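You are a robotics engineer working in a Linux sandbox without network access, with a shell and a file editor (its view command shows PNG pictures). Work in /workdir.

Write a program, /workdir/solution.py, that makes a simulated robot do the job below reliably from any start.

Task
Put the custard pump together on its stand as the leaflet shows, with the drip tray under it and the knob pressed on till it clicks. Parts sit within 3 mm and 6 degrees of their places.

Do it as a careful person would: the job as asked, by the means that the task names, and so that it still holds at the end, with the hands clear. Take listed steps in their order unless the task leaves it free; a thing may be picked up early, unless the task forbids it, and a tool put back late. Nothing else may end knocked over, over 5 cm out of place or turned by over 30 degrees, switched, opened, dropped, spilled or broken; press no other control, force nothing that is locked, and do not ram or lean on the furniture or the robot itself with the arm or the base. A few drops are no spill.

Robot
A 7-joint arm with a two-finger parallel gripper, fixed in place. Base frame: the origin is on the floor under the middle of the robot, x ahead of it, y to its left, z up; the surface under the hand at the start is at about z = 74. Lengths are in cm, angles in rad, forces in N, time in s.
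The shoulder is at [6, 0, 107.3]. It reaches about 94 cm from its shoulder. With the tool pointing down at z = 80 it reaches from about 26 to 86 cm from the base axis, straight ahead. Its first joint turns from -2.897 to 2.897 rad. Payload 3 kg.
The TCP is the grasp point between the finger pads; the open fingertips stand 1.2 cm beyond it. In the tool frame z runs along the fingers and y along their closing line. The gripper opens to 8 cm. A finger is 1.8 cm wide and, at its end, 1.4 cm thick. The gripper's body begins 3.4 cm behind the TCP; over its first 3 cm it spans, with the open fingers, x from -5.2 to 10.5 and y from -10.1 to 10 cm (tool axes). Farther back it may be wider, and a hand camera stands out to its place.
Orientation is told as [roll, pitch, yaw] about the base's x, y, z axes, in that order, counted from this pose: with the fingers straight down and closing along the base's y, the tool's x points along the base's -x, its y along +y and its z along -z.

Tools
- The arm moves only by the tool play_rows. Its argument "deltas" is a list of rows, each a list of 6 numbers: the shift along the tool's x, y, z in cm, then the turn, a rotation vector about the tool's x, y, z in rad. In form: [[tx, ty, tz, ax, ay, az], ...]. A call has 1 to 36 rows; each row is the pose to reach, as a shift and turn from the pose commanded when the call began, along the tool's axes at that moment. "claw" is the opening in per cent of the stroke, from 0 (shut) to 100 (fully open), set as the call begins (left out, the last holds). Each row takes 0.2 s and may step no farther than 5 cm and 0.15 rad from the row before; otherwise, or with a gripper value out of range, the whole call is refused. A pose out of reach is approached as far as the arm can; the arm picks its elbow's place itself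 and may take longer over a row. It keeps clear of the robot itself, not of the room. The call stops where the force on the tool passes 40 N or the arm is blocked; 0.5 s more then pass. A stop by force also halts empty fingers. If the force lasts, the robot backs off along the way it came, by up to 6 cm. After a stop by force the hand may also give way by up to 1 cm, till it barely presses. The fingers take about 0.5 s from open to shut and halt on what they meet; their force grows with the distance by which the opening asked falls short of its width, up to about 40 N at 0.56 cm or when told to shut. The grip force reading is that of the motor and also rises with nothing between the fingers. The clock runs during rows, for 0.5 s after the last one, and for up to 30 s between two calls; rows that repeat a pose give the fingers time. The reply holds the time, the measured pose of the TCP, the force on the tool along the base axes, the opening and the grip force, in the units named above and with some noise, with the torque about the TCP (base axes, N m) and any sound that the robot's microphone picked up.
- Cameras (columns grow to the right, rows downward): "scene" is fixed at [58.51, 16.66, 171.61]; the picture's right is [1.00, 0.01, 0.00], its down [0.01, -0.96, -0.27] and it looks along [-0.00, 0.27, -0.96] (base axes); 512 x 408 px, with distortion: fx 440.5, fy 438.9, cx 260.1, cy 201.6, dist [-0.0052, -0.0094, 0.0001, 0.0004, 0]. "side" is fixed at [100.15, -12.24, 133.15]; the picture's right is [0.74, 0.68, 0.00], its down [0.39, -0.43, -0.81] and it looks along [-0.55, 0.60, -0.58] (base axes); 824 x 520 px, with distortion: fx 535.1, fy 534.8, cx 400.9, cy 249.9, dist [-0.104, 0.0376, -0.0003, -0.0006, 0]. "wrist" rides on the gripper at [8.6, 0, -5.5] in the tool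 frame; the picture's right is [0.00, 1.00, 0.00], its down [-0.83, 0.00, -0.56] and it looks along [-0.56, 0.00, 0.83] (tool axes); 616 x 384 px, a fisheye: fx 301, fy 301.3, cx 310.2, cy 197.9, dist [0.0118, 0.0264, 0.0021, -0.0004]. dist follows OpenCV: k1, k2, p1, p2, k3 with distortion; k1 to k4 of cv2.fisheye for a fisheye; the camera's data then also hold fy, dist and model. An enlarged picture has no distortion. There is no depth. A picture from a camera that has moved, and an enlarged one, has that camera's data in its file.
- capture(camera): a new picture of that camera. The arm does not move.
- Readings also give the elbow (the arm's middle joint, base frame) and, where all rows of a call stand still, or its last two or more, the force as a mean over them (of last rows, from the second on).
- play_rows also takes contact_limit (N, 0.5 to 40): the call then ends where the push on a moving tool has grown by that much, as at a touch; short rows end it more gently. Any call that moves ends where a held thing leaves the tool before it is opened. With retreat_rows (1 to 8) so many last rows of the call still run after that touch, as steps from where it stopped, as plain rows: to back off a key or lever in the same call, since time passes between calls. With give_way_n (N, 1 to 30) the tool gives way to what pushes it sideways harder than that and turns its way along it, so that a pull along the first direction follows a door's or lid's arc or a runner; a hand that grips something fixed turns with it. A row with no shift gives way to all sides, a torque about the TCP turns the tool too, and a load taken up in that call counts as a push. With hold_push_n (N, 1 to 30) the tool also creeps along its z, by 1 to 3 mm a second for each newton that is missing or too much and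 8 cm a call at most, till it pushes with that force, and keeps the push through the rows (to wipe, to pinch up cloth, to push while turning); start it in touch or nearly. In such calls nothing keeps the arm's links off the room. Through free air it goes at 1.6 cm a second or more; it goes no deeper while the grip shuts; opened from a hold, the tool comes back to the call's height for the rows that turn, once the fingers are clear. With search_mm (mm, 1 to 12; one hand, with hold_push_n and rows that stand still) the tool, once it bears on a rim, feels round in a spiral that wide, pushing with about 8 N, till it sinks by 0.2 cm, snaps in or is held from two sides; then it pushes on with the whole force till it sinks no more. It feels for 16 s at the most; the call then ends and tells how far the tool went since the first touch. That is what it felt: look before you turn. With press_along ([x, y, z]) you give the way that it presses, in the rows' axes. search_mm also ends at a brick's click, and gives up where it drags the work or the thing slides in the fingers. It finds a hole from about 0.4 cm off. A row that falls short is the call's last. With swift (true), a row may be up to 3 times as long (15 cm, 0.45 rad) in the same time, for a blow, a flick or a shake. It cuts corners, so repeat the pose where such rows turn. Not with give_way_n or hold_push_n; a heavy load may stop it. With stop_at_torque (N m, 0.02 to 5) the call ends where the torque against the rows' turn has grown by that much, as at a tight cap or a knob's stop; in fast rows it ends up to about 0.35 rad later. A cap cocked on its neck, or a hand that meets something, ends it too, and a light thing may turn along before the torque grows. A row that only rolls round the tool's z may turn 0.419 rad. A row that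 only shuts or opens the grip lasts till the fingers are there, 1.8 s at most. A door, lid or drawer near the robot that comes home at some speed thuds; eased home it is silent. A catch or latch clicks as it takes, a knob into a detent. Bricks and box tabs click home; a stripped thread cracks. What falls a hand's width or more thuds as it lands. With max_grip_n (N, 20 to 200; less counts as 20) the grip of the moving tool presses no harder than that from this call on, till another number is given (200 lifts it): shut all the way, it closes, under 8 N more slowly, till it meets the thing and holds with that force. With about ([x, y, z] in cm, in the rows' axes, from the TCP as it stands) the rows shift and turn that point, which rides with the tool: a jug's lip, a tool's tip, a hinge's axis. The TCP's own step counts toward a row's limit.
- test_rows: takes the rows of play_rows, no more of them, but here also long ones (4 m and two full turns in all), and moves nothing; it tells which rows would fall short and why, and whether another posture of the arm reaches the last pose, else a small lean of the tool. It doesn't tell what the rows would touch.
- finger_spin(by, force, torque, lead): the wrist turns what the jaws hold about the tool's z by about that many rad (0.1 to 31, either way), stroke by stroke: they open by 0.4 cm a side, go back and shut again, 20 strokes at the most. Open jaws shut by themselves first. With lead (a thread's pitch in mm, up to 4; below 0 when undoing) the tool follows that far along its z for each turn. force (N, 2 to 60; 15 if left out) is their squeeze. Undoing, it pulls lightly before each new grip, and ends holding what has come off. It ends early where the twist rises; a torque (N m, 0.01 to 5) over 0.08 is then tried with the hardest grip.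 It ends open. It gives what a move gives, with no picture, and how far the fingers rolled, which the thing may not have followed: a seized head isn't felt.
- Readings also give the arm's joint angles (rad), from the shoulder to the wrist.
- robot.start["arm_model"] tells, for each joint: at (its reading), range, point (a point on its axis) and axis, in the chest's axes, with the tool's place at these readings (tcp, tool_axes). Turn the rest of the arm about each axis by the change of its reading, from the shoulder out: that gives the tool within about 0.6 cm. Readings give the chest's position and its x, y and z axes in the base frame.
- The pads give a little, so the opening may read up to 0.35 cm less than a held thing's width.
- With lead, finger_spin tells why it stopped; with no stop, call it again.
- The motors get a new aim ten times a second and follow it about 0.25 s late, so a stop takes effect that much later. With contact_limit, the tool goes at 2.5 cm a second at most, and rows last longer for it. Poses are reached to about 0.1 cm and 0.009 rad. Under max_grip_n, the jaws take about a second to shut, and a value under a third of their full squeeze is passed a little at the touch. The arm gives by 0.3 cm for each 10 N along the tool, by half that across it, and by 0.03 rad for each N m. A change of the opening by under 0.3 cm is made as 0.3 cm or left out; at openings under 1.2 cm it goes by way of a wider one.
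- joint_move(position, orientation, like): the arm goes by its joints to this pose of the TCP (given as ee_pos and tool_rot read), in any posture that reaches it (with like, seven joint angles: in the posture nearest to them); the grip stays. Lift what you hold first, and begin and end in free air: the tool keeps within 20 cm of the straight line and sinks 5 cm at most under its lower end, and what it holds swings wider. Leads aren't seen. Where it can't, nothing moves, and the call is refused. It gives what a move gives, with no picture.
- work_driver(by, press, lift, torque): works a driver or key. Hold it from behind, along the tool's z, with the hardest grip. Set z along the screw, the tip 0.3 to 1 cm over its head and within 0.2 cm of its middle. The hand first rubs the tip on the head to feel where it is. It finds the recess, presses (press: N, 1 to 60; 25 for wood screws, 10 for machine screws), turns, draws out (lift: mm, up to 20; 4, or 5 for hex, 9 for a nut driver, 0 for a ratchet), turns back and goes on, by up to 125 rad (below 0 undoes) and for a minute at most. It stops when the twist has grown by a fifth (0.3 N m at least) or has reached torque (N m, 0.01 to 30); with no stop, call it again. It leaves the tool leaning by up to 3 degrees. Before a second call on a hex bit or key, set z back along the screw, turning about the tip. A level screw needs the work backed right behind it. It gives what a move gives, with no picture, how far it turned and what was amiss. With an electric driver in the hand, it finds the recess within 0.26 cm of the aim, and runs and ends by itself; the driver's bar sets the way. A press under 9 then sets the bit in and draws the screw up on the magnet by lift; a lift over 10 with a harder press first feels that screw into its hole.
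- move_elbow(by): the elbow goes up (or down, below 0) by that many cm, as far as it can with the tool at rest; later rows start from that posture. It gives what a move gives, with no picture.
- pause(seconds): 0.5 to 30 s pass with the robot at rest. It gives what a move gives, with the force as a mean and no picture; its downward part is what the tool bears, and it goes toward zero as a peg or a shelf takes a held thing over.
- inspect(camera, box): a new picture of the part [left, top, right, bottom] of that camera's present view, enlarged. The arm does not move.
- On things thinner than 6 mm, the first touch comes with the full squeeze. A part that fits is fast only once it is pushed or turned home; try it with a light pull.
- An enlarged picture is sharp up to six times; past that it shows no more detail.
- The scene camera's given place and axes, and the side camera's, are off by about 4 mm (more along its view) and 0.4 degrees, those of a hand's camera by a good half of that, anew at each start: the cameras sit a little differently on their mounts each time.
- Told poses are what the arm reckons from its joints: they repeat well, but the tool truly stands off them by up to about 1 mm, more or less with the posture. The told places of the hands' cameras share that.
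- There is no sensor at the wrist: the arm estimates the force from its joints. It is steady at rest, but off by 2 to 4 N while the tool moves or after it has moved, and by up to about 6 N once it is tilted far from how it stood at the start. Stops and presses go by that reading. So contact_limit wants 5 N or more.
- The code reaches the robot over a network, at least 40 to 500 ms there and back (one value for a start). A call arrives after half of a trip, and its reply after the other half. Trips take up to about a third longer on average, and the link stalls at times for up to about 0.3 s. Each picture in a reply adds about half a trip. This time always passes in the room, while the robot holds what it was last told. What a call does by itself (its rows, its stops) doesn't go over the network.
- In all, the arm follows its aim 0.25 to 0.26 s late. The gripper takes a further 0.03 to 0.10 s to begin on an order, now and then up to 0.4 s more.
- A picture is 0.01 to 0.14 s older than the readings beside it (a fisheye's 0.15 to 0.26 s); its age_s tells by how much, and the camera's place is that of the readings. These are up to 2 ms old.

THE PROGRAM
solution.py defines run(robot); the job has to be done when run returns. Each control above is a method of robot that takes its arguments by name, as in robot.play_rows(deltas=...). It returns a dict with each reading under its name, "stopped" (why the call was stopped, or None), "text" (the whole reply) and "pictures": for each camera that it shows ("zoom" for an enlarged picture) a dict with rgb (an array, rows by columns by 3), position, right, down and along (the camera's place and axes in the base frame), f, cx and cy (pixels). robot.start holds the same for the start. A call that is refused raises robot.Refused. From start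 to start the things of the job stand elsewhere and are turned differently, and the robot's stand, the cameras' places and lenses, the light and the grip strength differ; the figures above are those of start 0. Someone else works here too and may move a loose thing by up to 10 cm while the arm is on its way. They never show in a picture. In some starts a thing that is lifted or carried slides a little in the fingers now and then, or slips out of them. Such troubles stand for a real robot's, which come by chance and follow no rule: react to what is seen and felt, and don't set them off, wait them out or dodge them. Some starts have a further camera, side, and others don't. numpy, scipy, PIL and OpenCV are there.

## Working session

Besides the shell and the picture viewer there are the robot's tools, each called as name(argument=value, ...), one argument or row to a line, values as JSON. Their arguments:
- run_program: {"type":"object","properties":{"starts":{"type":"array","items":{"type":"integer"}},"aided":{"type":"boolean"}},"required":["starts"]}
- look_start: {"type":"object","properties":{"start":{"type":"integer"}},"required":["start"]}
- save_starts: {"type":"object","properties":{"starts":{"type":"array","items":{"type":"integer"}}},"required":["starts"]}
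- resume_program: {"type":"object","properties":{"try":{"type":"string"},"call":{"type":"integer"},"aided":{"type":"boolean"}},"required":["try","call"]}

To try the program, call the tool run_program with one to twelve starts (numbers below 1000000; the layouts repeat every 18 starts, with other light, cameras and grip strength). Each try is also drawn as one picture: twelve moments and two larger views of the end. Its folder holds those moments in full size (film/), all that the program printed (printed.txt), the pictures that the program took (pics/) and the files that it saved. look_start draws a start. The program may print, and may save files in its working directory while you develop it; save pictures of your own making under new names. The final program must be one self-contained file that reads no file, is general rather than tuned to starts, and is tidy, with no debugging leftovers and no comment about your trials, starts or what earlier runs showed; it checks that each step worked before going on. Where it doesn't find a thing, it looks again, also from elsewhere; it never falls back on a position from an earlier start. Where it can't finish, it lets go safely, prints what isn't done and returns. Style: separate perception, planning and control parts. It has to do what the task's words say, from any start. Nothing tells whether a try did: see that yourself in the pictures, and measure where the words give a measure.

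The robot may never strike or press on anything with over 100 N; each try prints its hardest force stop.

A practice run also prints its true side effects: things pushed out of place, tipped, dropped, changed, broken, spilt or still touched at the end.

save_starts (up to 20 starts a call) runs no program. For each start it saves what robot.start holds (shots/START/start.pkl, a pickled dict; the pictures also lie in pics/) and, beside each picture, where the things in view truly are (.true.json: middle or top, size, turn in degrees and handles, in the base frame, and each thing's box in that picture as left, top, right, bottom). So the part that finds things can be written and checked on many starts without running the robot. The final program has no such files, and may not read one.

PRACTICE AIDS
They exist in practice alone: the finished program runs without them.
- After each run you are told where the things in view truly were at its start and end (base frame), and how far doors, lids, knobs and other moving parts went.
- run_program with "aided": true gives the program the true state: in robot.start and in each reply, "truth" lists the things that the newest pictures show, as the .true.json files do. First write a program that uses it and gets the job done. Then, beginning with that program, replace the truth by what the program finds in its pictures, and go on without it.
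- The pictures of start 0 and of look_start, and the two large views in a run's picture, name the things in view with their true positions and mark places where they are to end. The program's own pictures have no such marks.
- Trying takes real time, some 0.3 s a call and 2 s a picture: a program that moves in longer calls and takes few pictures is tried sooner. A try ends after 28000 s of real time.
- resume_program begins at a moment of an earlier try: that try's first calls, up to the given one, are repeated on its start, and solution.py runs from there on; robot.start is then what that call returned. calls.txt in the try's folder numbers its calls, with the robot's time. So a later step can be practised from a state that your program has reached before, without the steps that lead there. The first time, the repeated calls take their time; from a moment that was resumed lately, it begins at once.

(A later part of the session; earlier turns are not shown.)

```bash
cd /workdir && cat src/k_plan.py
```

```text
# ======================================================================================
# Planning: clearances, routes, grasps and ways into the seats
# ======================================================================================

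AMPLE = 2.5
HOVER = 4.0
SHORT = 0.25
LOOK_HEIGHT = 7.0
AWKWARD = 18.0
STEEPEST = 1.3
TILTS = np.radians([0, 10, -10, 18, -18, 26, -26, 34, -34, 42, -42, 48, -48])
TRAY_WAYS = [[(0, -7.6, HOVER), (0, -7.6, 0.03), (0, 0.08, 0.03)]] + [
    [(x, y, height + HOVER), (x, y, height), (0, -0.7, height), (0, -0.7, 0.03), (0, 0.08, 0.03)]
    for x, y, height in ((0, -7.2, 1.6), (0, -7.2, 3.0), (7, -0.7, 1.2), (-7, -0.7, 1.2), (7, -0.7, 3.0), (-7, -0.7, 3.0))]


@dataclass
class Choice:
    """Tool poses to pass through and how awkward they are; for a grasp, also the load that it gives."""

    cost: float
    tools: np.ndarray = None
    load: Load = None


def planned(choice, message):
    """The tool poses of a choice; a trouble if there was no way."""
    if choice.tools is None:
        raise Trouble(message)
    return choice.tools


def gaps(balls, solids, level):
    """For the table and each solid, and for each pose, the least gap that the balls leave."""
    centres, radii = balls[..., :3], balls[..., 3]
    least = [(centres[..., 2] - radii).min(axis=1) - level]
    for shape, place in solids:
        middle, half = bounds(shape)
        local = carry(inverse(place), centres)
        near = np.all(np.abs(local - middle) < half + (radii + AMPLE)[..., None], axis=-1)
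        room = np.full(radii.shape, AMPLE)
        room[near] = shape.distance(local[near]) - radii[near]
        least.append(room.min(axis=1))
    return np.minimum(least, AMPLE)


def robot_gaps(table, tools, opening, load=None):
    hand = hand_balls(round(opening, 1))
    balls = [placed(hand if load is None else np.vstack([hand, load.balls()]), tools),
             Posture(tools).balls() + [0, 0, 0, 1.0]]
    return gaps(np.concatenate(balls, axis=1), table.solids(), table.level)


def strain(tools):
    """How hard each pose is on the arm; infinite where it cannot be taken."""
    posture = Posture(tools)
    roll, bend, twist = posture.joints[:, 4:].T
    tilt = np.arccos(np.clip(-tools[:, 2, 2], -1, 1))
    possible = ((posture.spare > 0.3) & (posture.spare < 46) & (np.abs(roll) < 1.1) & (bend > -0.4)
                & (np.abs(twist - TWIST_MIDDLE) < TWIST_SPAN) & (tilt < STEEPEST))
    cost = (0.6 * np.maximum(2.5 - posture.spare, 0) ** 2 + 2 * roll ** 2 + 0.1 * twist ** 2
            + 30 * np.maximum(tilt - 0.8, 0) ** 2)
    return np.where(possible, cost, np.inf)


def easiest(table, options, opening, load=None):
    """The least awkward of several options, each a series of tool poses; the last poses are checked first."""
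    options = np.array(options)
    costs = strain(options.reshape(-1, 4, 4)).reshape(options.shape[:2]).max(axis=1)
    room = np.full((len(table.solids()) + 1, len(options)), AMPLE)
    for step in reversed(range(options.shape[1])):
        possible = np.isfinite(costs)
        if not possible.any():
            return Choice(np.inf)
        room[:, possible] = np.minimum(room[:, possible], robot_gaps(table, options[possible, step], opening, load))
        costs[room.min(axis=0) < 0] = np.inf
    costs += np.sum(np.maximum(1.8 - room, 0) ** 2, axis=0)
    return Choice(costs.min(), options[costs.argmin()] if np.isfinite(costs.min()) else None)


def within_reach(tools, spare=0.8):
    """The poses, drawn toward the robot as far as needed."""
    tools = np.array(tools)
    for _ in range(4):
        lacking = np.maximum(spare - Posture(tools).spare, 0)[:, None]
        tools[:, :3, 3] -= lacking * unit((tools[:, :3, 3] - SHOULDER) * [1, 1, 0])
    return tools


def to_polar(tool):
    """Azimuth, radius, height, two angles of lean and the wrist's twist."""
    offset = tool[:3, 3] - SHOULDER
    local = turn(-heading(offset) * UP) @ tool[:3, :3]
    swing = turn_onto(-UP, local[:, 2])
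    twist, joint = -heading(-(swing.T @ local)[:, 0]), Posture(tool[None]).joints[0, 6]
    return np.r_[heading(offset), np.hypot(*offset[:2]), tool[2, 3], turn_vector(swing)[:2],
                 joint + wrap(twist - joint)]


def from_polar(values):
    azimuth, radius, height, lean_x, lean_y, twist = values
    spin = turn(azimuth * UP)
    return pose(SHOULDER * [1, 1, 0] + spin @ [radius, 0, height],
                spin @ turn([lean_x, lean_y, 0]) @ tool_rotation(-twist))


def route(table, start, goal, opening, load=None):
    """Three legs of tool poses from start to goal: up as far as needed, round the robot's axis, and down."""
    first, last = to_polar(start), to_polar(goal)
    spare = min(0.8, *Posture(np.array([start, goal])).spare)
    best = Choice(np.inf)
    for detour, rise, pull in sorted((rise + pull, rise, pull) for rise in np.arange(0, 33, 2.5) for pull in (0, 8, 18)):
        if 0.4 * detour >= best.cost:
            break
        high = [np.r_[end[0], max(end[1] - pull, min(end[1], 38)), max(first[2], last[2]) + rise, end[3:]]
                for end in (first, last)]
        knots = np.array([first, *high, last])
        counts = np.int32(np.linalg.norm(np.diff(knots, axis=0) * [70, 1, 1, 14, 14, 14], axis=1) / 1.8) + 1
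        tools = within_reach([start] + [from_polar(near + share * (far - near))
                                        for near, far, count in zip(knots, knots[1:], counts)
                                        for share in np.arange(1, count + 1) / count], spare)
        room = robot_gaps(table, tools, opening, load)
        cost = 0.4 * detour + np.sum((AMPLE - room[1:]) ** 2)
        if np.all(room >= np.minimum(room[:, :1], 0) - 0.05) and cost < best.cost:
            best = Choice(cost, np.split(tools[1:], np.cumsum(counts)[:2]))
    if best.tools is None:
        raise Trouble("there is no clear route for the arm")
    return best.tools


def parking_poses(table, eye):
    """High poses beside the work from which the arm hides little of it from an eye, best first."""
    centre = table.centre()
    points = np.array([centre + (x, y, 0) for x in range(-36, 37, 6) for y in range(-36, 37, 6)
                       if np.hypot(x, y) < 37 and 40 < np.linalg.norm((centre + (x, y, 0) - SHOULDER)[:2]) < 88])
    azimuths = heading(centre - SHOULDER) + np.array([-1.0, -0.7, -0.35, 0, 0.35, 0.7, 1.0])
    tools = np.array([from_polar([azimuth, radius, table.level + 32, 0, 0, 0]) for azimuth in azimuths for radius in (32, 42)])
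    balls, rays = Posture(tools).balls(), unit(points - eye)
    offsets = balls[:, :, None, :3] - eye
    hides = np.linalg.norm(offsets - dot(offsets, rays) * rays, axis=-1) < balls[:, :, 3:] + 6
    costs = hides.any(axis=1).mean(axis=1) + 0.001 * np.linalg.norm(tools[:, :3, 3] - centre, axis=1)
    first = tools[costs.argmin()]
    return first, tools[np.argmin(costs + (np.linalg.norm(tools[:, :3, 3] - first[:3, 3], axis=1) < 25))]


def lookouts(table):
    """Poses from which the hand camera looks down on the table, part by part."""
    azimuth = heading(table.centre() - SHOULDER)
    return [from_polar([azimuth + aside, 48, table.level + 32, 0, 0, 0]) for aside in (0, 0.4, -0.4)]


def calibration_poses(table, kind):
    """Poses that show a thing to the hand camera from all round and in several parts of its picture."""
    over = table.places[kind][:3, 3] + (LOOK_HEIGHT + 4) * UP
    azimuth = heading(over - SHOULDER)
    views = ((1.2, 0, 0), (0, 0, 0), (0, 0, 10), (0, 0, -10), (0, -0.45, 0), (-1.6, 0, 0), (-3.1, 0, 0))
    return [easiest(table, [[pose(over + lift * UP, tool_rotation(azimuth - twist, tilt)) @ pose((0, aside, 0))]
                            for lift in (0, 3, 6, 10)], STROKE) for twist, tilt, aside in views]


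def viewing_poses(table, kind, point, opening, lens_at):
    """Two poses from which the hand camera sees, from different sides, a part that may rest at a point; best first."""
    over = point + max(2 * bounds(kind.shape)[1][2] + 5, 11) * UP
    points = np.array([carry(place, [1.5, 0, 1]) for place in spun(pose(point), 8)])
    solids, choices = Built(*table.solids()), []
    for yaw in heading(point - SHOULDER) + np.arange(-1.6, 3.3, 0.4):
        tools = within_reach([pose(over + lift * UP, tool_rotation(yaw)) for lift in (0, 4, 8, 13)])
        choice = easiest(table, tools[:, None], opening)
        if np.isfinite(choice.cost):
            lens = lens_at(choice.tools[0])
            unseen = hidden(points, lens.eye, solids, 25.0) | ~lens.shows(lens.project(points), 30)
            choices.append((choice.cost + 30 * unseen.mean(), unit(lens.eye - point), choice.tools[0]))
    pairs = [(first[0] + second[0] + 25 * first[1] @ second[1], first[2], second[2])
             for first, second in itertools.combinations(sorted(choices, key=lambda choice: choice[0]), 2)]
    return min(pairs, key=lambda pair: pair[0])[1:] if pairs else ()


def tip_reach(tilt):
    """How far below the pads' pivot the fingers end when the tool is tilted."""
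    return (FINGERTIP - PAD_PIVOT) * np.cos(tilt) + FINGER_HALF_WIDTH * abs(np.sin(tilt))


def grip_of(kind, tilt, flip):
    """The tool's pose in an upright part's axes. The fingers reach no deeper for a tilt."""
    rotation = tool_rotation(np.pi / 2 * (kind is TRAY) + flip, tilt)
    return pose(kind.hold.point + (tip_reach(tilt) - FINGERTIP) * UP, rotation) @ pose(-PAD_PIVOT * UP)


def alike(kind, place):
    """The poses in which a part would fill the same room."""
    return [place] if kind is TRAY else spun(place, 24)


def along(tool, offsets, spacing=2.0):
    """The tool shifted through a series of offsets, with poses in between."""
    offsets = np.array(offsets, float)
    points = [offsets[0]] + [near + share * (far - near) for near, far in zip(offsets, offsets[1:])
                             for share in np.linspace(0, 1, int(np.linalg.norm(far - near) / spacing) + 2)[1:]]
    return np.array([shifted(tool, point) for point in points])


def way_in(table, load):
    """How to bring a held part into its seat: the tool's poses from the hover to the release."""
    kind, seat = load.kind, table.seat(load.kind)
    if kind is not TRAY:
        offsets = np.outer([kind.seat.travel + HOVER, kind.seat.drop], UP)
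        return easiest(table, [along(goal @ inverse(load.place), offsets, 2.5) for goal in alike(kind, seat)],
                       load.hold.opening)
    tool, best = seat @ inverse(load.place), Choice(np.inf)
    for rank, way in enumerate(TRAY_WAYS):
        offsets = np.array(way) @ seat[:3, :3].T
        tools = along(tool, offsets)
        around = table.without(STAND)
        cost = 5 * (rank > 0) + rank / 2 + easiest(table, [tools], load.hold.opening).cost + easiest(around, [tools], 0.0, load).cost
        if cost < best.cost:
            best = Choice(cost, np.array([shifted(tool, offset) for offset in offsets]))
    return best


def way_out(table, load, tool, on_pump):
    """How to take a part that has just been gripped clear of what it rests on."""
    if not on_pump or load.kind is not TRAY:
        return within_reach([shifted(tool, (3.5 + on_pump * load.kind.seat.travel) * UP)], 0.3)
    seat = table.seat(TRAY)
    out = carry(inverse(seat), (tool @ load.place)[:3, 3])[1] - TRAY_WAYS[0][0][1]
    return along(tool, [1.5 * UP, 1.5 * UP - out * seat[:3, 1]])


def way_onto(table, kind, opening):
    """How to bring the fingertips down on top of a part in its seat."""
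    top = carry(table.seat(kind), kind.shape.height * UP)
    for tilt in TILTS:
        tips = pose((0.05 + FINGER_HALF_WIDTH * abs(np.sin(tilt))) * UP, tool_rotation(0, tilt)) @ pose(-FINGERTIP * UP)
        options = [along(spot @ tips, np.outer([kind.seat.travel + HOVER, 0], UP)) for spot in spun(pose(top), 24)]
        choice = easiest(table.without(kind).without(table.base_of(kind)), options, opening)
        if choice.cost < AWKWARD:
            return choice
    return Choice(np.inf)


def sighting_pose(table, load, opening, hover, lens_at, points):
    """A pose near the hover from which the hand camera sees the points past the held part."""
    back = -unit(hover[:3, 0] * [1, 1, 0])
    best = Choice(np.inf, hover)
    shifts = [away * back + aside * np.cross(UP, back) + lift * UP for away, aside, lift in
              itertools.product((0, 2, 4, 6, 8, 11, 15), (0, 5, -5, 10, -10, 15, -15), (0, 2.5, 5, 9, 13))]
    for shift in sorted(shifts, key=np.linalg.norm):
        tool, cost = shifted(hover, shift), 0.3 * np.linalg.norm(shift)
        if cost >= best.cost:
            break
        lens = lens_at(tool)
        screens = Built((load.kind.shape, tool @ load.place), *finger_screens(opening, tool))
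        cost += 30 * np.mean(hidden(points, lens.eye, screens, 25.0) | ~lens.shows(lens.project(points), 8))
        cost += 20 * max(0.65 - unit(lens.eye - points.mean(axis=0))[2], 0)
        if cost < best.cost and np.isfinite(easiest(table, [[tool]], opening, load).cost):
            best = Choice(cost, tool)
    return best.tools


def way_down(table, load, spot):
    """How to put a held part on the table at a spot; the last bit of the way is left to be felt."""
    if abs(np.pi - lean(load.place) - lean(spot)) > STEEPEST:
        return Choice(np.inf)
    tools = [goal @ inverse(squared(load.place, np.array([0, 1, 0])) if lean(spot) > 0.1 else load.place)
             for goal in alike(load.kind, spot)]
    options = [along(tool, np.outer([HOVER, SHORT], UP)) for tool in tools if tool[2, 2] < 0 and abs(tool[2, 1]) < 0.6]
    return easiest(table, options, load.hold.opening) if options else Choice(np.inf)


def approach(tool, backward):
    return along(tool, np.outer([LOOK_HEIGHT, 0], backward), 2.5)


def usual_grips(kind, place):
    """For each way to take a part by its usual hold: the price, the load, and the options from the look at it down."""
    standing = is_upright(place)
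    for tilt, flip in itertools.product(TILTS, (0, np.pi) if any(kind.hold.point[:2]) else (0,)):
        grip = grip_of(kind, tilt, flip)
        tools = [spot @ grip for spot in alike(kind, place)]
        yield (14 * tilt ** 2 + 3 * abs(tilt) if standing else 3 * tilt ** 2 + 3, Load(kind, kind.hold, inverse(grip)),
               [approach(tool, UP if standing else -tool[:3, 2]) for tool in tools])


def fallen_grips(kind, place, level):
    """The same for a part that lies or stands on its head; the fingers close along the table."""
    for tilt, hold, end, side, depth in itertools.product(TILTS, kind.rest.holds, ends(kind, place), (0, np.pi), (1.0, 0.6)):
        yaw = heading(end[:, 2])
        point = carry(squared(end, turn(yaw * UP)[:, 1]), hold.point)
        bite = min(depth + 0.2 * abs(np.sin(tilt)), point[2] - level - 0.22)
        if bite < 0.27 or (depth < 1 and bite < depth):
            continue
        rotation = tool_rotation(yaw + side + np.pi / 2 * hold.endwise, tilt)
        tool = pose(point + (tip_reach(tilt) - bite) * UP, rotation) @ pose(-PAD_PIVOT * UP)
        load = Load(kind, hold, inverse(tool) @ end)
        tools = [spot @ inverse(load.place) for spot in spun(end, 12 if lean(end) > np.pi - 0.2 else 1)]
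        yield (3 * tilt ** 2 + 6 * max(1 - bite, 0) + 2 * hold.endwise, load,
               [approach(tool, -tool[:3, 2]) for tool in tools])


def grips(table, kind):
    place = table.places[kind]
    yield from usual_grips(kind, place)
    if not is_upright(place):
        yield from fallen_grips(kind, place, table.level)


def possible_loads(table, kind):
    """The ways of holding a loose part that the hand can get to."""
    return (load for _, load, options in grips(table, kind) if np.isfinite(easiest(table, options, load.hold.opening).cost))


def grasp(table, kind, onward):
    """The best grasp of a loose part; `onward` prices what follows with that load."""
    best, rest = Choice(np.inf), table.without(kind)
    for price, load, options in grips(table, kind):
        if price < best.cost and price + (taking := easiest(table, options, load.hold.opening)).cost < best.cost:
            cost = price + taking.cost + onward(rest, load).cost
            if cost < best.cost:
                best = Choice(cost, taking.tools, load)
    return best


def free_points(table, kind, radius):
    """Points among the things on the table with a radius free round them, nearest and roomiest first."""
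    solids = table.without(kind).solids()
    low, high = table.ground.min(axis=0), table.ground.max(axis=0)
    points = np.array([(x, y, table.level) for x in np.arange(low[0], high[0], 2.0) for y in np.arange(low[1], high[1], 2.0)
                       if cv2.pointPolygonTest(table.ground, (float(x), float(y)), True) > 0.4 * radius + 0.5])
    room = np.min([shape.distance(carry(inverse(place), points + 0.7 * UP)) for shape, place in solids], axis=0)
    reach = np.linalg.norm((points - SHOULDER)[:, :2], axis=1)
    cost = (0.1 * np.linalg.norm(points - table.places[kind][:3, 3], axis=1) + np.maximum(radius + 7 - room, 0)
            + 0.5 * np.maximum(np.abs(reach - 60) - 12, 0))
    chosen = []
    for index in np.argsort(cost):
        if room[index] > radius + 1.5 and all(np.linalg.norm(points[index] - point) > 4.2 for point in chosen):
            chosen.append(points[index])
    return chosen[:16]


def standing_spots(table, kind):
    middle, half = bounds(kind.shape)
    yaws = heading(table.seat(kind)[:, 0]) + np.array([0, 0.9, -0.9] if kind is TRAY else [0])
    return [upright(*point, yaw) @ pose(-middle * [1, 1, 0])
            for point in free_points(table, kind, 0.8 * np.linalg.norm(half[:2])) for yaw in yaws]


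def leaning_spots(table, kind, leans):
    """Free places for a part with its axis at one of these leans, in degrees."""
    places = [(point, resting(kind, point, np.radians(angle), yaw))
              for point in free_points(table, kind, 0.6 * bounds(kind.shape)[1].max() + 0.5)
              for angle in leans for yaw in np.arange(12) * np.pi / 6]
    spots = [shifted(place, (point - middle_of(kind.shape, place)) * [1, 1, 0]) for point, place in places]
    solids = Built(*table.solids([kind]))
    return [spot for spot in spots if solids.distance(carry(spot, skeleton(kind.shape))).min() > 1.2]


def lying_spots(table, kind):
    return leaning_spots(table, kind, [angle for angle in kind.rest.leans if 0 < angle < 120][:1])


def first_spot(table, kind, loads, spots, limit=AWKWARD):
    """The first of the spots on which the part can be put down with one of the loads, or None."""
    rest = table.without(kind)
    return next((spot for spot in spots if any(way_down(rest, load, spot).cost < limit for load in loads)), None)


def way_to_rest(table, load, tool):
    """How to put a held part down where there is room: standing or lying if it can be, else as it hangs."""
    kind, held = load.kind, table.with_place(load.kind, tool @ load.place)
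    spot = first_spot(held, kind, [load], standing_spots(held, kind) + lying_spots(held, kind), np.inf)
    if spot is not None:
        return way_down(table, load, spot)
    reach = max(load.balls()[:, 2].max(), FINGERTIP) + SHORT
    return easiest(table, [along(pose(point, tool_rotation(yaw)), np.outer([reach + HOVER, reach], UP))
                           for point in free_points(held, kind, 1.0) for yaw in np.arange(12) * np.pi / 6],
                   load.hold.opening, load)


def fitting_cost(table, kind):
    return grasp(table.at_step(kind), kind, way_in).cost


def graspable(table, kind):
    return any(possible_loads(table, kind))


def hinders(table, other, kind):
    """Whether a part would be easier to fit, or could be taken at all, without another."""
    cleared = table.without(other)
    return fitting_cost(cleared, kind) < AWKWARD <= fitting_cost(table, kind) or graspable(cleared, kind) > graspable(table, kind)


def set_aside(table, moved, for_kind):
    """A spot on which one part stands so that it and another (or the same) are easy to take, or None."""
    loads = list(possible_loads(table, moved))
    trials = (table.with_place(moved, spot) for spot in standing_spots(table, moved) if first_spot(table, moved, loads, [spot]) is not None)
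    return next((after.places[moved] for after in trials
                 if fitting_cost(after, moved) < AWKWARD and (moved is for_kind or graspable(after, for_kind))), None)


def lay_better(table, kind):
    """A spot for a fallen part that cannot be stood up in one go, or None.

    It is let go where it rights itself, or toppled if it is on its head, or laid down so that it can be fitted from there.
    """
    loads = list(possible_loads(table, kind))
    if not loads:
        return None
    if lean(table.places[kind]) > 2.2:
        return first_spot(table, kind, loads, leaning_spots(table, kind, (95, 115)))
    spot = first_spot(table, kind, loads, leaning_spots(table, kind, [kind.rest.rights])) if kind.rest.rights else None
    if spot is not None or fitting_cost(table, kind) < AWKWARD + 6 or not (spots := lying_spots(table, kind)):
        return spot
    then = table.at_step(kind).without(kind)
    endings = sorted(((price + way_in(then, load).cost, load) for price, load, _ in fallen_grips(kind, spots[0], table.level)),
                     key=lambda ending: ending[0])[:10]

    def fits_from(spot):
        takes = ((price, load, spot @ inverse(load.place)) for price, load in endings if price < AWKWARD)
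        return any(price + easiest(then.with_place(kind, spot), [approach(tool, -tool[:3, 2])], load.hold.opening).cost
                   < AWKWARD + 3 for price, load, tool in takes)

    return first_spot(table, kind, loads, filter(fits_from, spots))


def preparation(table, kind):
    """The part and spot of a move that should come before this part is fitted, or None."""
    for later in table.loose():
        then = table.at_step(later)
        for other in then.loose()[1:]:
            then = then.without(other)
        if later is not kind and not graspable(then, later) and (spot := set_aside(table, later, later)) is not None:
            return later, spot
    if not is_upright(table.places[kind]):
        if (spot := set_aside(table, kind, kind)) is not None or (spot := lay_better(table, kind)) is not None:
            return kind, spot
    if fitting_cost(table, kind) < AWKWARD + 6 * (not is_upright(table.places[kind])):
        return None
    sites = [table.places[kind][:3, 3], table.seat(kind)[:3, 3]]
    for moved in sorted(table.loose(), key=lambda other: np.linalg.norm(sites - table.places[other][:3, 3], axis=1).min()):
        if (moved is kind or hinders(table, moved, kind)) and (spot := set_aside(table, moved, kind)) is not None:
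            return moved, spot
    return None
```

```bash
cd /workdir && cat src/h_eyes.py src/c_parts.py
```

```text
# ======================================================================================
# Perception: taking pictures and measuring single things
# ======================================================================================

class Eyes:
    """The cameras, with the corrections found for their mounts."""

    def __init__(self, robot, arm):
        self.robot, self.arm = robot, arm
        self.lenses = robot.start["pictures"]
        self.mounts = {camera: np.eye(4) for camera in self.lenses}
        self.fixed = [camera for camera in ("scene", "side") if camera in self.lenses]
        self.on_tool = inverse(arm.tool) @ View(self.lenses["wrist"]).told

    def lens(self, camera, tool=None):
        """A view without a fresh picture, for working out what a camera would show."""
        view = View(self.lenses[camera], self.mounts[camera])
        if camera == "wrist":
            view.camera = (self.arm.tool if tool is None else tool) @ self.on_tool @ self.mounts[camera]
        return view

    def hand_lens(self, tool):
        return self.lens("wrist", tool)

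    def zoom(self, camera, points, margin, solids=()):
        """An enlarged view of points, with a margin in cm round them; solids and fingers may hide some of it."""
        lens, centre = self.lens(camera), np.mean(points, axis=0)
        pixels = np.clip(lens.project(points), 0, lens.size)
        low, high = pixels.min(axis=0), pixels.max(axis=0)
        half = np.clip((high - low).max() / 2 + margin * lens.scale(centre), 24, lens.size.min() / 2)
        middle = np.clip((low + high) / 2, half, lens.size - half)
        box = np.int32(np.r_[middle - half, middle + half]).tolist()
        view = View(self.robot.inspect(camera=camera, box=box)["pictures"]["zoom"], self.mounts[camera])
        ray = centre + np.outer(np.arange(0, 25, 1.5), unit(view.eye - centre))
        near = [(shape, place) for shape, place in [*solids, *finger_screens(self.arm.width, self.arm.tool)]
                if shape.distance(carry(inverse(place), ray)).min() < 7.5]
        view.screens = Built(*near) if near else None
        return view

    def close(self, camera, shape, place, margin, solids=()):
        return self.zoom(camera, carry(place, skeleton(shape)), margin, solids)

    def realign(self, camera, shift):
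        """Corrects a fixed camera whose findings were off by a shift."""
        view = self.lens(camera)
        self.mounts[camera] = inverse(view.told) @ shifted(view.camera, shift)

    def overview(self, camera, centre, radius, solids):
        """A fresh map of the table without what the robot and the known solids hide."""
        view = View(self.robot.capture(camera=camera)["pictures"][camera], self.mounts[camera])
        overview, tool = Overview(view, centre, radius), self.arm.tool
        if camera != "wrist":
            overview.blank(np.vstack([Posture(tool[None]).balls()[0], placed(hand_balls(STROKE), tool[None])[0]]))
        for shape, place in solids + finger_screens(self.arm.width, tool):
            overview.cover(shape, place)
        return overview

    def find(self, camera, overview, kind, before=None):
        """Where the kind stands, or None. A new place has to hold up in an enlarged picture."""
        matches = [match for match in overview.find(kind) if match.score > 0.7 * kind.look.least]
        if before is not None and any(same_place(kind, match.place, before) for match in matches):
            return before
        confirmed = []
        for match in matches:
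            if match.score > matches[0].score - 0.2 or not confirmed:
                view = self.close(camera, kind.shape, match.place, 2.5)
                near = Overview(view, match.place[:3, 3], 4 + 2 * kind.look.outer, overview.grey)
                least = max([kind.look.least] + [found.score for rival in rivals_of(kind) for found in near.find(rival, 1)
                                                 if gap(found.place, match.place)[0] < 2.5])
                confirmed += [found for found in near.find(kind, 1) if found.score > least]
        return best_of(confirmed).place if confirmed else None

    def find_in_holder(self, camera, holder):
        """The plunger's place in either of the holder's pockets, or None."""
        places = [place @ pose(POCKET) for place in spun(holder, 2)]
        view = self.zoom(camera, np.vstack([carry(place, skeleton(PLUNGER.shape)) for place in places]), 1.5)
        matches = []
        for place in places:
            view.screens = Built((HOLDER.shape, place @ pose(-POCKET)))
            matches.append(measure_resting(view, PLUNGER, place, 0.3))
        best = best_of(matches)
        return upright(*best.place[:3, 3], heading(best.place[:3, 3] - holder[:3, 3])) if best.score > 0.15 else None


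def rivals_of(kind):
    """The other kinds that it could be taken for."""
    return [other for other in (*STEPS, TARTLET) if other is not kind and other.look.colour == kind.look.colour
            and abs(other.look.outer - kind.look.outer) < 1.5]


def same_place(kind, first, second):
    distance, angle = gap(first, second)
    return distance < 0.9 and lean(second) < 0.2 and (kind is not TRAY or angle < 0.1)


def clear_score(kind):
    """The score of a fit that leaves no doubt; the spring's thin turns never score as well as solid edges."""
    return 0.19 if kind is SPRING else 0.3


def measure_resting(view, kind, place, span):
    """Fits a thing that rests as it did at a place, but may have been shifted along the table."""
    spinning = kind is SPRING and is_upright(place)
    turning = 0.4 if spinning else 0.1 * (kind.look.turns > 1 or not is_upright(place))
    return locate(view, kind.shape, spun(place, 8 if spinning else 1), span, np.array([1, 1, 0.03, 0, 0, turning]))


def attitudes(kind, point, step):
    """Places of a part at a point, with its axis pointing every way; more finely for the ways it rests by itself."""
    leans = [(angle, step) for angle in np.arange(step, (0.53 if kind.rest.reversible else 0.97) * np.pi, step)]
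    places = [resting(kind, point, angle, yaw) for angle, apart in leans + [(np.radians(own), step / 2) for own in kind.rest.leans]
              for yaw in np.linspace(0, 2 * np.pi, int(2 * np.pi * np.sin(angle) / apart) + 1, endpoint=False)]
    return [spot for place in places if lean(place) < 0.6 for spot in spun(place, 36)] if kind is TRAY else places


def plausible(views, kind, shape, place, level):
    """A fit scored by the edges that show; less where it is hidden, lies within other things or is not held up."""
    tracings = [Tracing(view, shape, place) for view in views]
    shares = np.array([tracing.share for tracing in tracings])
    scores = np.array([tracing.agreement(place, place[None], 1.5)[0] for tracing in tracings])
    points = carry(place, skeleton(shape))
    room = np.min([points[:, 2] - level] + [view.screens.distance(points) for view in views if view.screens], axis=0)
    feet = np.float32(points[room < 0.45, :2])
    weight = carry(place, kind.rest.anchor * UP)[:2].tolist()
    overhang = -cv2.pointPolygonTest(cv2.convexHull(feet), weight, True) if len(feet) else np.inf
    return Match(place, scores @ shares / np.maximum(shares, 0.6).sum() - 0.2 * max(-room.min() - 0.35, 0)
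                 - 0.08 * ramp(overhang, 0.5, 1.5))


def measure_fallen(views, kind, point, level):
    """Fits a part that may stand, lie or lean in any way near a point."""
    rough = kind.shape.sleeve() if kind is SPRING else kind.shape
    reach = np.linalg.norm(skeleton(rough) - kind.rest.anchor * UP, axis=1).max()
    pitch = 0.3 if reach < 4 else 0.5
    for view in views:
        view.heed = Overview(view, point, reach + 4).colours[kind.rest.colour.replace("white", "steel")]
    guesses = attitudes(kind, point, np.clip(2.2 * pitch / reach, 0.15, 0.3))
    found, step = scan(views, rough, guesses, np.eye(3)[:2], 3.0, keep=24, lifts=(0, 0.7, 1.4, 2.1), pitch=pitch)
    slack = np.array([0.5, 0.5, 0.4, 0.2, 0.2, 0.2])
    for keep in (5, 1):
        places = [polish(views, rough, match.place, slack, pose(middle_of(rough, match.place)), 2 + 1.5 * step).place
                  for match in found]
        found = sorted((plausible(views, kind, rough, place, level) for place in places), key=lambda match: -match.score)[:keep]
    place = min(ends(kind, found[0].place), key=lean)
    if lean(place) < 0.07 and place[2, 3] < level + 0.25:
        place = upright(*middle_of(rough, place)[:2], level, heading(place[:, 0])) @ pose(-bounds(rough)[0] * [1, 1, 0])
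    if kind is SPRING:
        return best_of(polish(views, kind.shape, start, np.array([0.1, 0.1, 0.15, 0.02, 0.02, 0.4]), start)
                       for start in spun(place, 8))
    return Match(place, found[0].score)


def measure_held(view, load, tool):
    """Fits a part in the hand, which may have slid along the pads or swung between them."""
    shape = load.shape()
    if load.seen is None:
        return polish([view], shape, tool @ load.place, np.array([0.1, 0.1, 0.1, 0.01, 0.012, 0.004]), tool, 12.0)
    start, sagging = tool @ load.seen.place, load.kind is HOPPER
    near = polish([view], shape, start, np.array([0.1, 0.01, 0.1, 0.01 * sagging, 0.012, 0]), tool, 12.0)
    if near.score > 0.85 * load.seen.score:
        return near
    pads = tool @ pose(PAD_PIVOT * UP)
    swung = [nudged(start, pads, np.array([0, 0, 0, sag, swing, 0])) for sag in ((0, -0.06, 0.06) if sagging else (0,))
             for swing in (0, -0.07, 0.07, -0.15, 0.15, -0.3, 0.3, -0.5, 0.5)]
    slid, _ = scan([view], shape, [shifted(place, -0.5 * UP) for place in swung], tool[:3, [0, 2]].T, 1.0, keep=5)
    slack = np.array([0.08, 0.02 + 0.1 * sagging, 0.08, 0.05 * sagging, 0.05, 0.03 * sagging])
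    fits = [polish([view], shape, place, slack, pads, 10.0) for place in swung[:5] + [match.place for match in slid]]
    shown = Tracing(view, shape, start).share + 1e-6

    def merit(fit):
        slide, swing = gap(pads, fit.place @ inverse(start) @ pads)
        return fit.score * min(1.25 * Tracing(view, shape, fit.place).share / shown, 1) - 0.1 * slide - 0.25 * swing

    far = max(fits, key=merit)
    return far if merit(far) > near.score + 0.04 else near


def measure_seated(view, kind, seat):
    """Fits a part that is at its seat or has stuck on the way there."""
    if kind is TRAY:
        on_rails = [nudged(seat, seat, np.array([0, 0, 0.3, 0, roll, 0])) for roll in (-0.075, 0.075)]
        found, step = scan([view], kind.shape, [seat, *on_rails], seat[:3, :2].T, 0.8, keep=6)
        slack = np.array([0.2, 0.2, 0.05, 0.02, 0.01, 0.03])
    else:
        leaning = 0.1 if kind is PLUNGER else 0.0
        places = np.array([nudged(seat, seat, np.array([0, 0, rise, x, y, 0]))
                           for x, y in itertools.product(np.arange(-leaning, leaning + 0.01, 0.02), repeat=2)
                           for rise in np.arange(-0.2, kind.seat.travel + 0.5, 0.08)])
        scores = Tracing(view, kind.shape, seat).agreement(seat, places, 3.0)
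        found, step = [Match(places[scores.argmax()], 0.0), Match(seat, 0.0)], 4.0
        slack = np.array([0.08, 0.08, 0.3, 0.04, 0.04, 0])
    return best_of(polish([view], kind.shape, match.place, slack, pose(match.place[:3, 3]), 2 + 1.5 * step)
                   for match in found)


def measure_rod(view, place):
    """Fits the plunger, which may lean about its foot."""
    foot = pose(place[:3, 3])
    guesses = np.array([foot @ pose(rotation=turn([x, y, 0]))
                        for x, y in itertools.product(np.arange(-0.12, 0.13, 0.01), repeat=2)])
    start = guesses[Tracing(view, PLUNGER.shape, foot).agreement(foot, guesses, 4.0).argmax()]
    return polish([view], PLUNGER.shape, start, np.array([0.1, 0.1, 0.03, 0.05, 0.05, 0]), foot, 10.0)


def colour_shares(view, colour, place, radii):
    """For circles round a pose's z axis, how much of each shows a colour."""
    rays = np.array([spot[:3, 0] for spot in spun(place, 36)])
    pixels = view.project(place[:3, 3] + np.array(radii)[:, None, None] * rays)
    return sample(colour_maps(view.rgb, np.full(3, 100))[colour], pixels).mean(axis=1)


def ring_is_near(view, place):
    return colour_shares(view, "red", place @ pose(0.4 * UP), [0.5, 1.0, 1.5]).max() > 0.15


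def spring_is_in(view, barrel):
    """Whether the barrel's mouth shows green, with none of it standing over the rim."""
    *mouth, rim = colour_shares(view, "green", barrel @ pose(BARREL.shape.height * UP), [0.4, 0.7, 1.0, 1.55])
    return np.mean(mouth) > 0.3 and rim < 0.1

# ======================================================================================
# The pump's parts and the other things on the table
# ======================================================================================

@dataclass(frozen=True)
class Look:
    """How a thing shows from above: a band of one colour at one height. `least` is the score that tells it."""

    least: float
    colour: str
    height: float
    inner: float
    outer: float
    rim: float = 0.0
    turns: int = 1


@dataclass(frozen=True)
class Hold:
    """Where the fingers take a part (in its own axes), how wide it is there and their opening."""

    point: tuple
    width: float
    opening: float
    squeeze_to: float = 0.0
    endwise: bool = False


@dataclass(frozen=True)
class Rest:
    """How a part may lie after a fall, and how the pads can take it then.

    `leans` are those of its axis, and let go at a lean of `rights` it stands up by itself (in degrees).
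    `colour` shows most at `anchor`, a height on that axis.
    """

    leans: tuple
    rights: float
    colour: str
    anchor: float
    holds: tuple = ()
    reversible: bool = False


@dataclass(frozen=True)
class Seat:
    """Where a part's foot sits over the stand's foot, what it slides on, and for how far.

    A part is let go `drop` above its seat where the hand cannot follow it all the way.
    """

    height: float
    onto: str
    travel: float
    drop: float = 0.0


@dataclass(frozen=True, eq=False)
class Kind:
    name: str
    shape: object
    look: Look
    hold: Hold = None
    seat: Seat = None
    rest: Rest = None


TABLE_LEVEL = 74.0
HOLE = np.array([0.0, -2.0, 7.6])
BORE = Turned([(0.85, 0), (1.3, 0), (1.3, 1.2), (0.95, 1.2), (0.85, 1.1)], smooth=(1, 2))
STAND = Kind(
    "stand",
    Built(Slab((-6.5, 6.5), (-8, 8), (0.3, 1.41), 0.15),
          Slab((4.2, 4.9), (-5.0, 2.7), (1.4, 2.02)), Slab((-4.9, -4.2), (-5.0, 2.7), (1.4, 2.02)),
          Slab((-4.2, 4.2), (2.15, 2.7), (1.4, 2.02)),
          Pierced(Slab((-2.1, 2.1), (-4.2, 7.4), (6.4, 7.6), 1.1), HOLE[:2], 1.1),
          (BORE, pose(HOLE - 1.2 * UP)),
          (Turned([(0, 0), (1.2, 0), (1.2, 5), (0, 5)], smooth=(1, 2)), pose((0, 5.4, 1.4)))),
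    Look(0.5, "blue", 2.0, 0.0, 6.5, turns=36))

TRAY = Kind(
    "drip tray",
    Built(Slab((-4, 4), (-4, 4), (0.27, 1.38), 0.72, wall=0.27), Floor((-3.9, 3.9), (-3.9, 3.9), (0.05, 0.35), 0.72),
          Slab((-0.68, 0.68), (-7.2, -3.9), (0.18, 1.8), 0.15)),
    Look(0.75, "white", 1.0, 0.0, 4.0, turns=36),
    Hold((0, -5.9, 1.55), 1.35, 3.2), Seat(1.4, "stand", 6.8), Rest((0,), 0, "white", 0.7))
NOZZLE = Kind(
    "nozzle",
    Turned([(0, 0), (0.48, 0), (0.8, 0.9), (0.8, 2.6), (1.2, 2.6), (1.2, 4.65), (1.05, 4.8), (0.5, 4.8),
            (0.5, 4.0), (0, 4.0)], smooth=(8,)),
    Look(0.7, "yellow", 4.6, 0.0, 1.2, 1.2),
    Hold((0, 0, 4.3), 2.35, 3.8), Seat(5.0, "stand", 2.6),
    Rest((0, 90, 180), 0, "yellow", 2.8,
         (Hold((0, 0, 3.9), 2.35, 3.8), Hold((0, 0, 1.2), 1.55, 3.2), Hold((0, 0, 2.4), 4.75, 6.0, endwise=True))))
RING = Kind(
    "seal ring",
    Turned([(1.35, 0), (1.85, 0), (1.9, 0.05), (1.9, 0.75), (1.85, 0.8), (1.35, 0.8), (1.25, 0.7), (1.25, 0.1)],
           smooth=(0, 1, 4)),
    Look(0.6, "red", 0.7, 1.25, 1.9, 1.9),
    Hold((0, 0, 1.33), 2.75, 5.2, squeeze_to=2.75), Seat(7.6, "nozzle", 2.2, drop=1.5),
    Rest((0, 90), 45, "red", 0.4, (Hold((0, 0, 0.6), 2.75, 5.2, squeeze_to=2.75),), reversible=True))
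RING_NEARLY_ROUND = 3.55
BARREL = Kind(
    "barrel",
    Turned([(1.4, 0), (1.7, 0), (1.7, 5.15), (1.66, 5.2), (1.4, 5.2), (1.27, 5.06), (1.27, 0.14)],
           smooth=(0, 3, 6)),
    Look(0.75, "dark", 5.1, 0.0, 1.25, 1.6),
    Hold((0, 0, 4.4), 3.35, 4.8), Seat(8.4, "nozzle", 1.4),
    Rest((0, 90), 20, "steel", 2.6, (Hold((0, 0, 3.8), 3.35, 4.8), Hold((0, 0, 2.6), 5.15, 6.4, endwise=True)),
         reversible=True))
SPRING = Kind(
    "spring", Coil(0.985, 0.16, 2.64, 5),
    Look(0.4, "green", 2.0, 0.5, 1.15, turns=8),
    Hold((0, 0, 2.7), 2.2, 3.7), Seat(9.8, "barrel", 3.8, drop=2.7),
    Rest((0, 90), 24, "green", 1.3, (Hold((0, 0, 2.35), 2.2, 3.7), Hold((0, 0, 1.3), 2.6, 4.0, endwise=True)),
         reversible=True))
HOPPER = Kind(
    "hopper",
    Turned([(1.9, 0), (2.2, 0), (2.2, 2.0), (5.3, 4.6), (5.3, 7.2), (5.12, 7.2), (5.05, 7.13), (5.05, 4.85),
            (1.3, 1.8), (1.3, 1.4), (1.76, 1.4), (1.76, 0.14)], smooth=(0, 5, 9, 10, 11)),
    Look(0.6, "", 7.2, 0.0, 5.3, 5.2),
    Hold((0, 5.15, 6.6), 0.35, 2.4), Seat(12.2, "barrel", 1.4),
    Rest((0, 56, 90, 180), 14, "steel", 4.3, tuple(Hold((0, side, 6.3), 0.35, 2.4) for side in (-5.15, 5.15))))
PLUNGER = Kind(
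    "plunger",
    Turned([(0, 0), (1.05, 0), (1.2, 0.15), (1.2, 2.0), (0.5, 2.15), (0.5, 11.05), (0.35, 11.2), (0, 11.2)],
           smooth=(1, 4)),
    Look(0.75, "white", 2.5, 0.5, 1.2, 1.25),
    Hold((0, 0, 10.3), 0.95, 2.6), Seat(12.4, "hopper", 1.6),
    Rest((0, 94), 0, "white", 1.5,
         (*(Hold((0, 0, height), 0.95, 2.6) for height in (10.3, 8.0, 5.5, 3.6)), Hold((0, 0, 1.1), 2.35, 3.8))))
SIEVE = Kind(
    "sieve",
    Turned([(0.68, 0), (4.86, 0), (4.86, 0.95), (4.52, 0.95), (4.52, 0.3), (0.9, 0.3), (0.9, 2.08), (0.68, 2.1),
            (0.55, 1.95), (0.55, 0.13)], smooth=(0, 5, 9)),
    Look(0.7, "yellow", 0.9, 0.0, 4.85, 4.85),
    Hold((0, 0, 2.45), 1.7, 3.2), Seat(16.8, "plunger", 6.8, drop=1.7), Rest((0, 164), 40, "yellow", 0.5))
LID = Kind(
    "lid",
    Turned([(0.7, 0.6), (4.5, 0.6), (4.5, 0), (4.8, 0), (4.95, 0.15), (4.95, 0.6), (5.41, 0.6), (5.41, 0.89),
            (5.32, 1.01), (1.1, 1.0), (1.1, 2.55), (1.05, 2.6), (0.76, 2.6), (0.55, 2.4), (0.55, 0.75)],
           smooth=(0, 1, 2, 3, 5, 9, 11, 14)),
    Look(0.9, "white", 1.0, 1.2, 5.4, 5.4),
    Hold((0, 0, 2.55), 2.1, 3.6), Seat(18.8, "plunger", 4.2), Rest((0, 159), 40, "white", 0.8))
KNOB = Kind(
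    "knob",
    Turned([(0.66, 0), (1.2, 0), (1.2, 1.0), (1.65, 1.0), (1.9, 1.25), (1.9, 2.19), (1.4, 2.7), (0, 2.7),
            (0, 1.05), (0.52, 1.05), (0.52, 0.14)], smooth=(0, 2, 6, 9, 10)),
    Look(0.8, "dark", 2.2, 0.0, 1.9, 1.9),
    Hold((0, 0, 2.1), 3.65, 5.2), Seat(22.55, "plunger", 1.05),
    Rest((0, 58, 90, 180), 20, "dark", 1.5,
         (Hold((0, 0, 1.7), 3.65, 5.2), Hold((0, 0, -0.2), 2.35, 3.9), Hold((0, 0, 1.35), 2.65, 4.4, endwise=True))))

STEPS = (TRAY, NOZZLE, RING, BARREL, SPRING, HOPPER, PLUNGER, SIEVE, LID, KNOB)

HOLDER = Kind(
    "parts holder",
    Built(Pierced(Slab((-5.5, 5.5), (-2.25, 2.25), (0, 2.3), 0.6), (2.75, 0), 1.4)),
    Look(0.65, "brown", 2.0, 0.0, 2.6, turns=36))
FINDING_ORDER = (SIEVE, LID, HOLDER, PLUNGER, HOPPER, TRAY, RING, SPRING, KNOB, NOZZLE, BARREL)
POCKET = np.array([2.75, 0.0, 0.5])
TARTLET = Kind(
    "tartlet", Turned([(0, 0.4), (1.8, 0.4), (2.55, 2.5), (1.9, 2.7), (0, 2.7)], smooth=(1,)),
    Look(1.0, "yellow", 2.5, 0.0, 1.8, 1.9))
UNDER_TARTLET = Turned([(0, 0), (6, 0), (6, 0.8), (0, 0.8)])
LEAFLET_SIZE = np.array([42.0, 30.3])
LEAFLET_SLOPE = np.radians(62)
LEAFLET = Built((Slab((-21, 21), (0, LEAFLET_SIZE[1]), (-0.2, 0)), pose((0, 0, 0.15), turn([LEAFLET_SLOPE, 0, 0]))))


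def is_upright(place):
    return lean(place) < 0.35


def resting(kind, point, angle, yaw):
    """The place of a part that rests at a point, anchor over it, with its axis leaning by an angle toward yaw."""
    place = pose(rotation=turn(yaw * UP) @ turn([0, angle, 0])) @ pose(-kind.rest.anchor * UP)
    return shifted(place, point - (lowest(kind.shape, place) if angle else place[2, 3]) * UP)


def ends(kind, place):
    """A part's place, and the same room filled the other way up if both its ends are alike."""
    return [place, place @ pose(kind.shape.height * UP, turn([np.pi, 0, 0]))] if kind.rest.reversible else [place]


def squared(place, direction):
    """A round part's place, spun about its axis so that its y comes nearest to a direction."""
    return place @ upright(0, 0, 0, heading(direction @ place[:3, :3]) - np.pi / 2)
```

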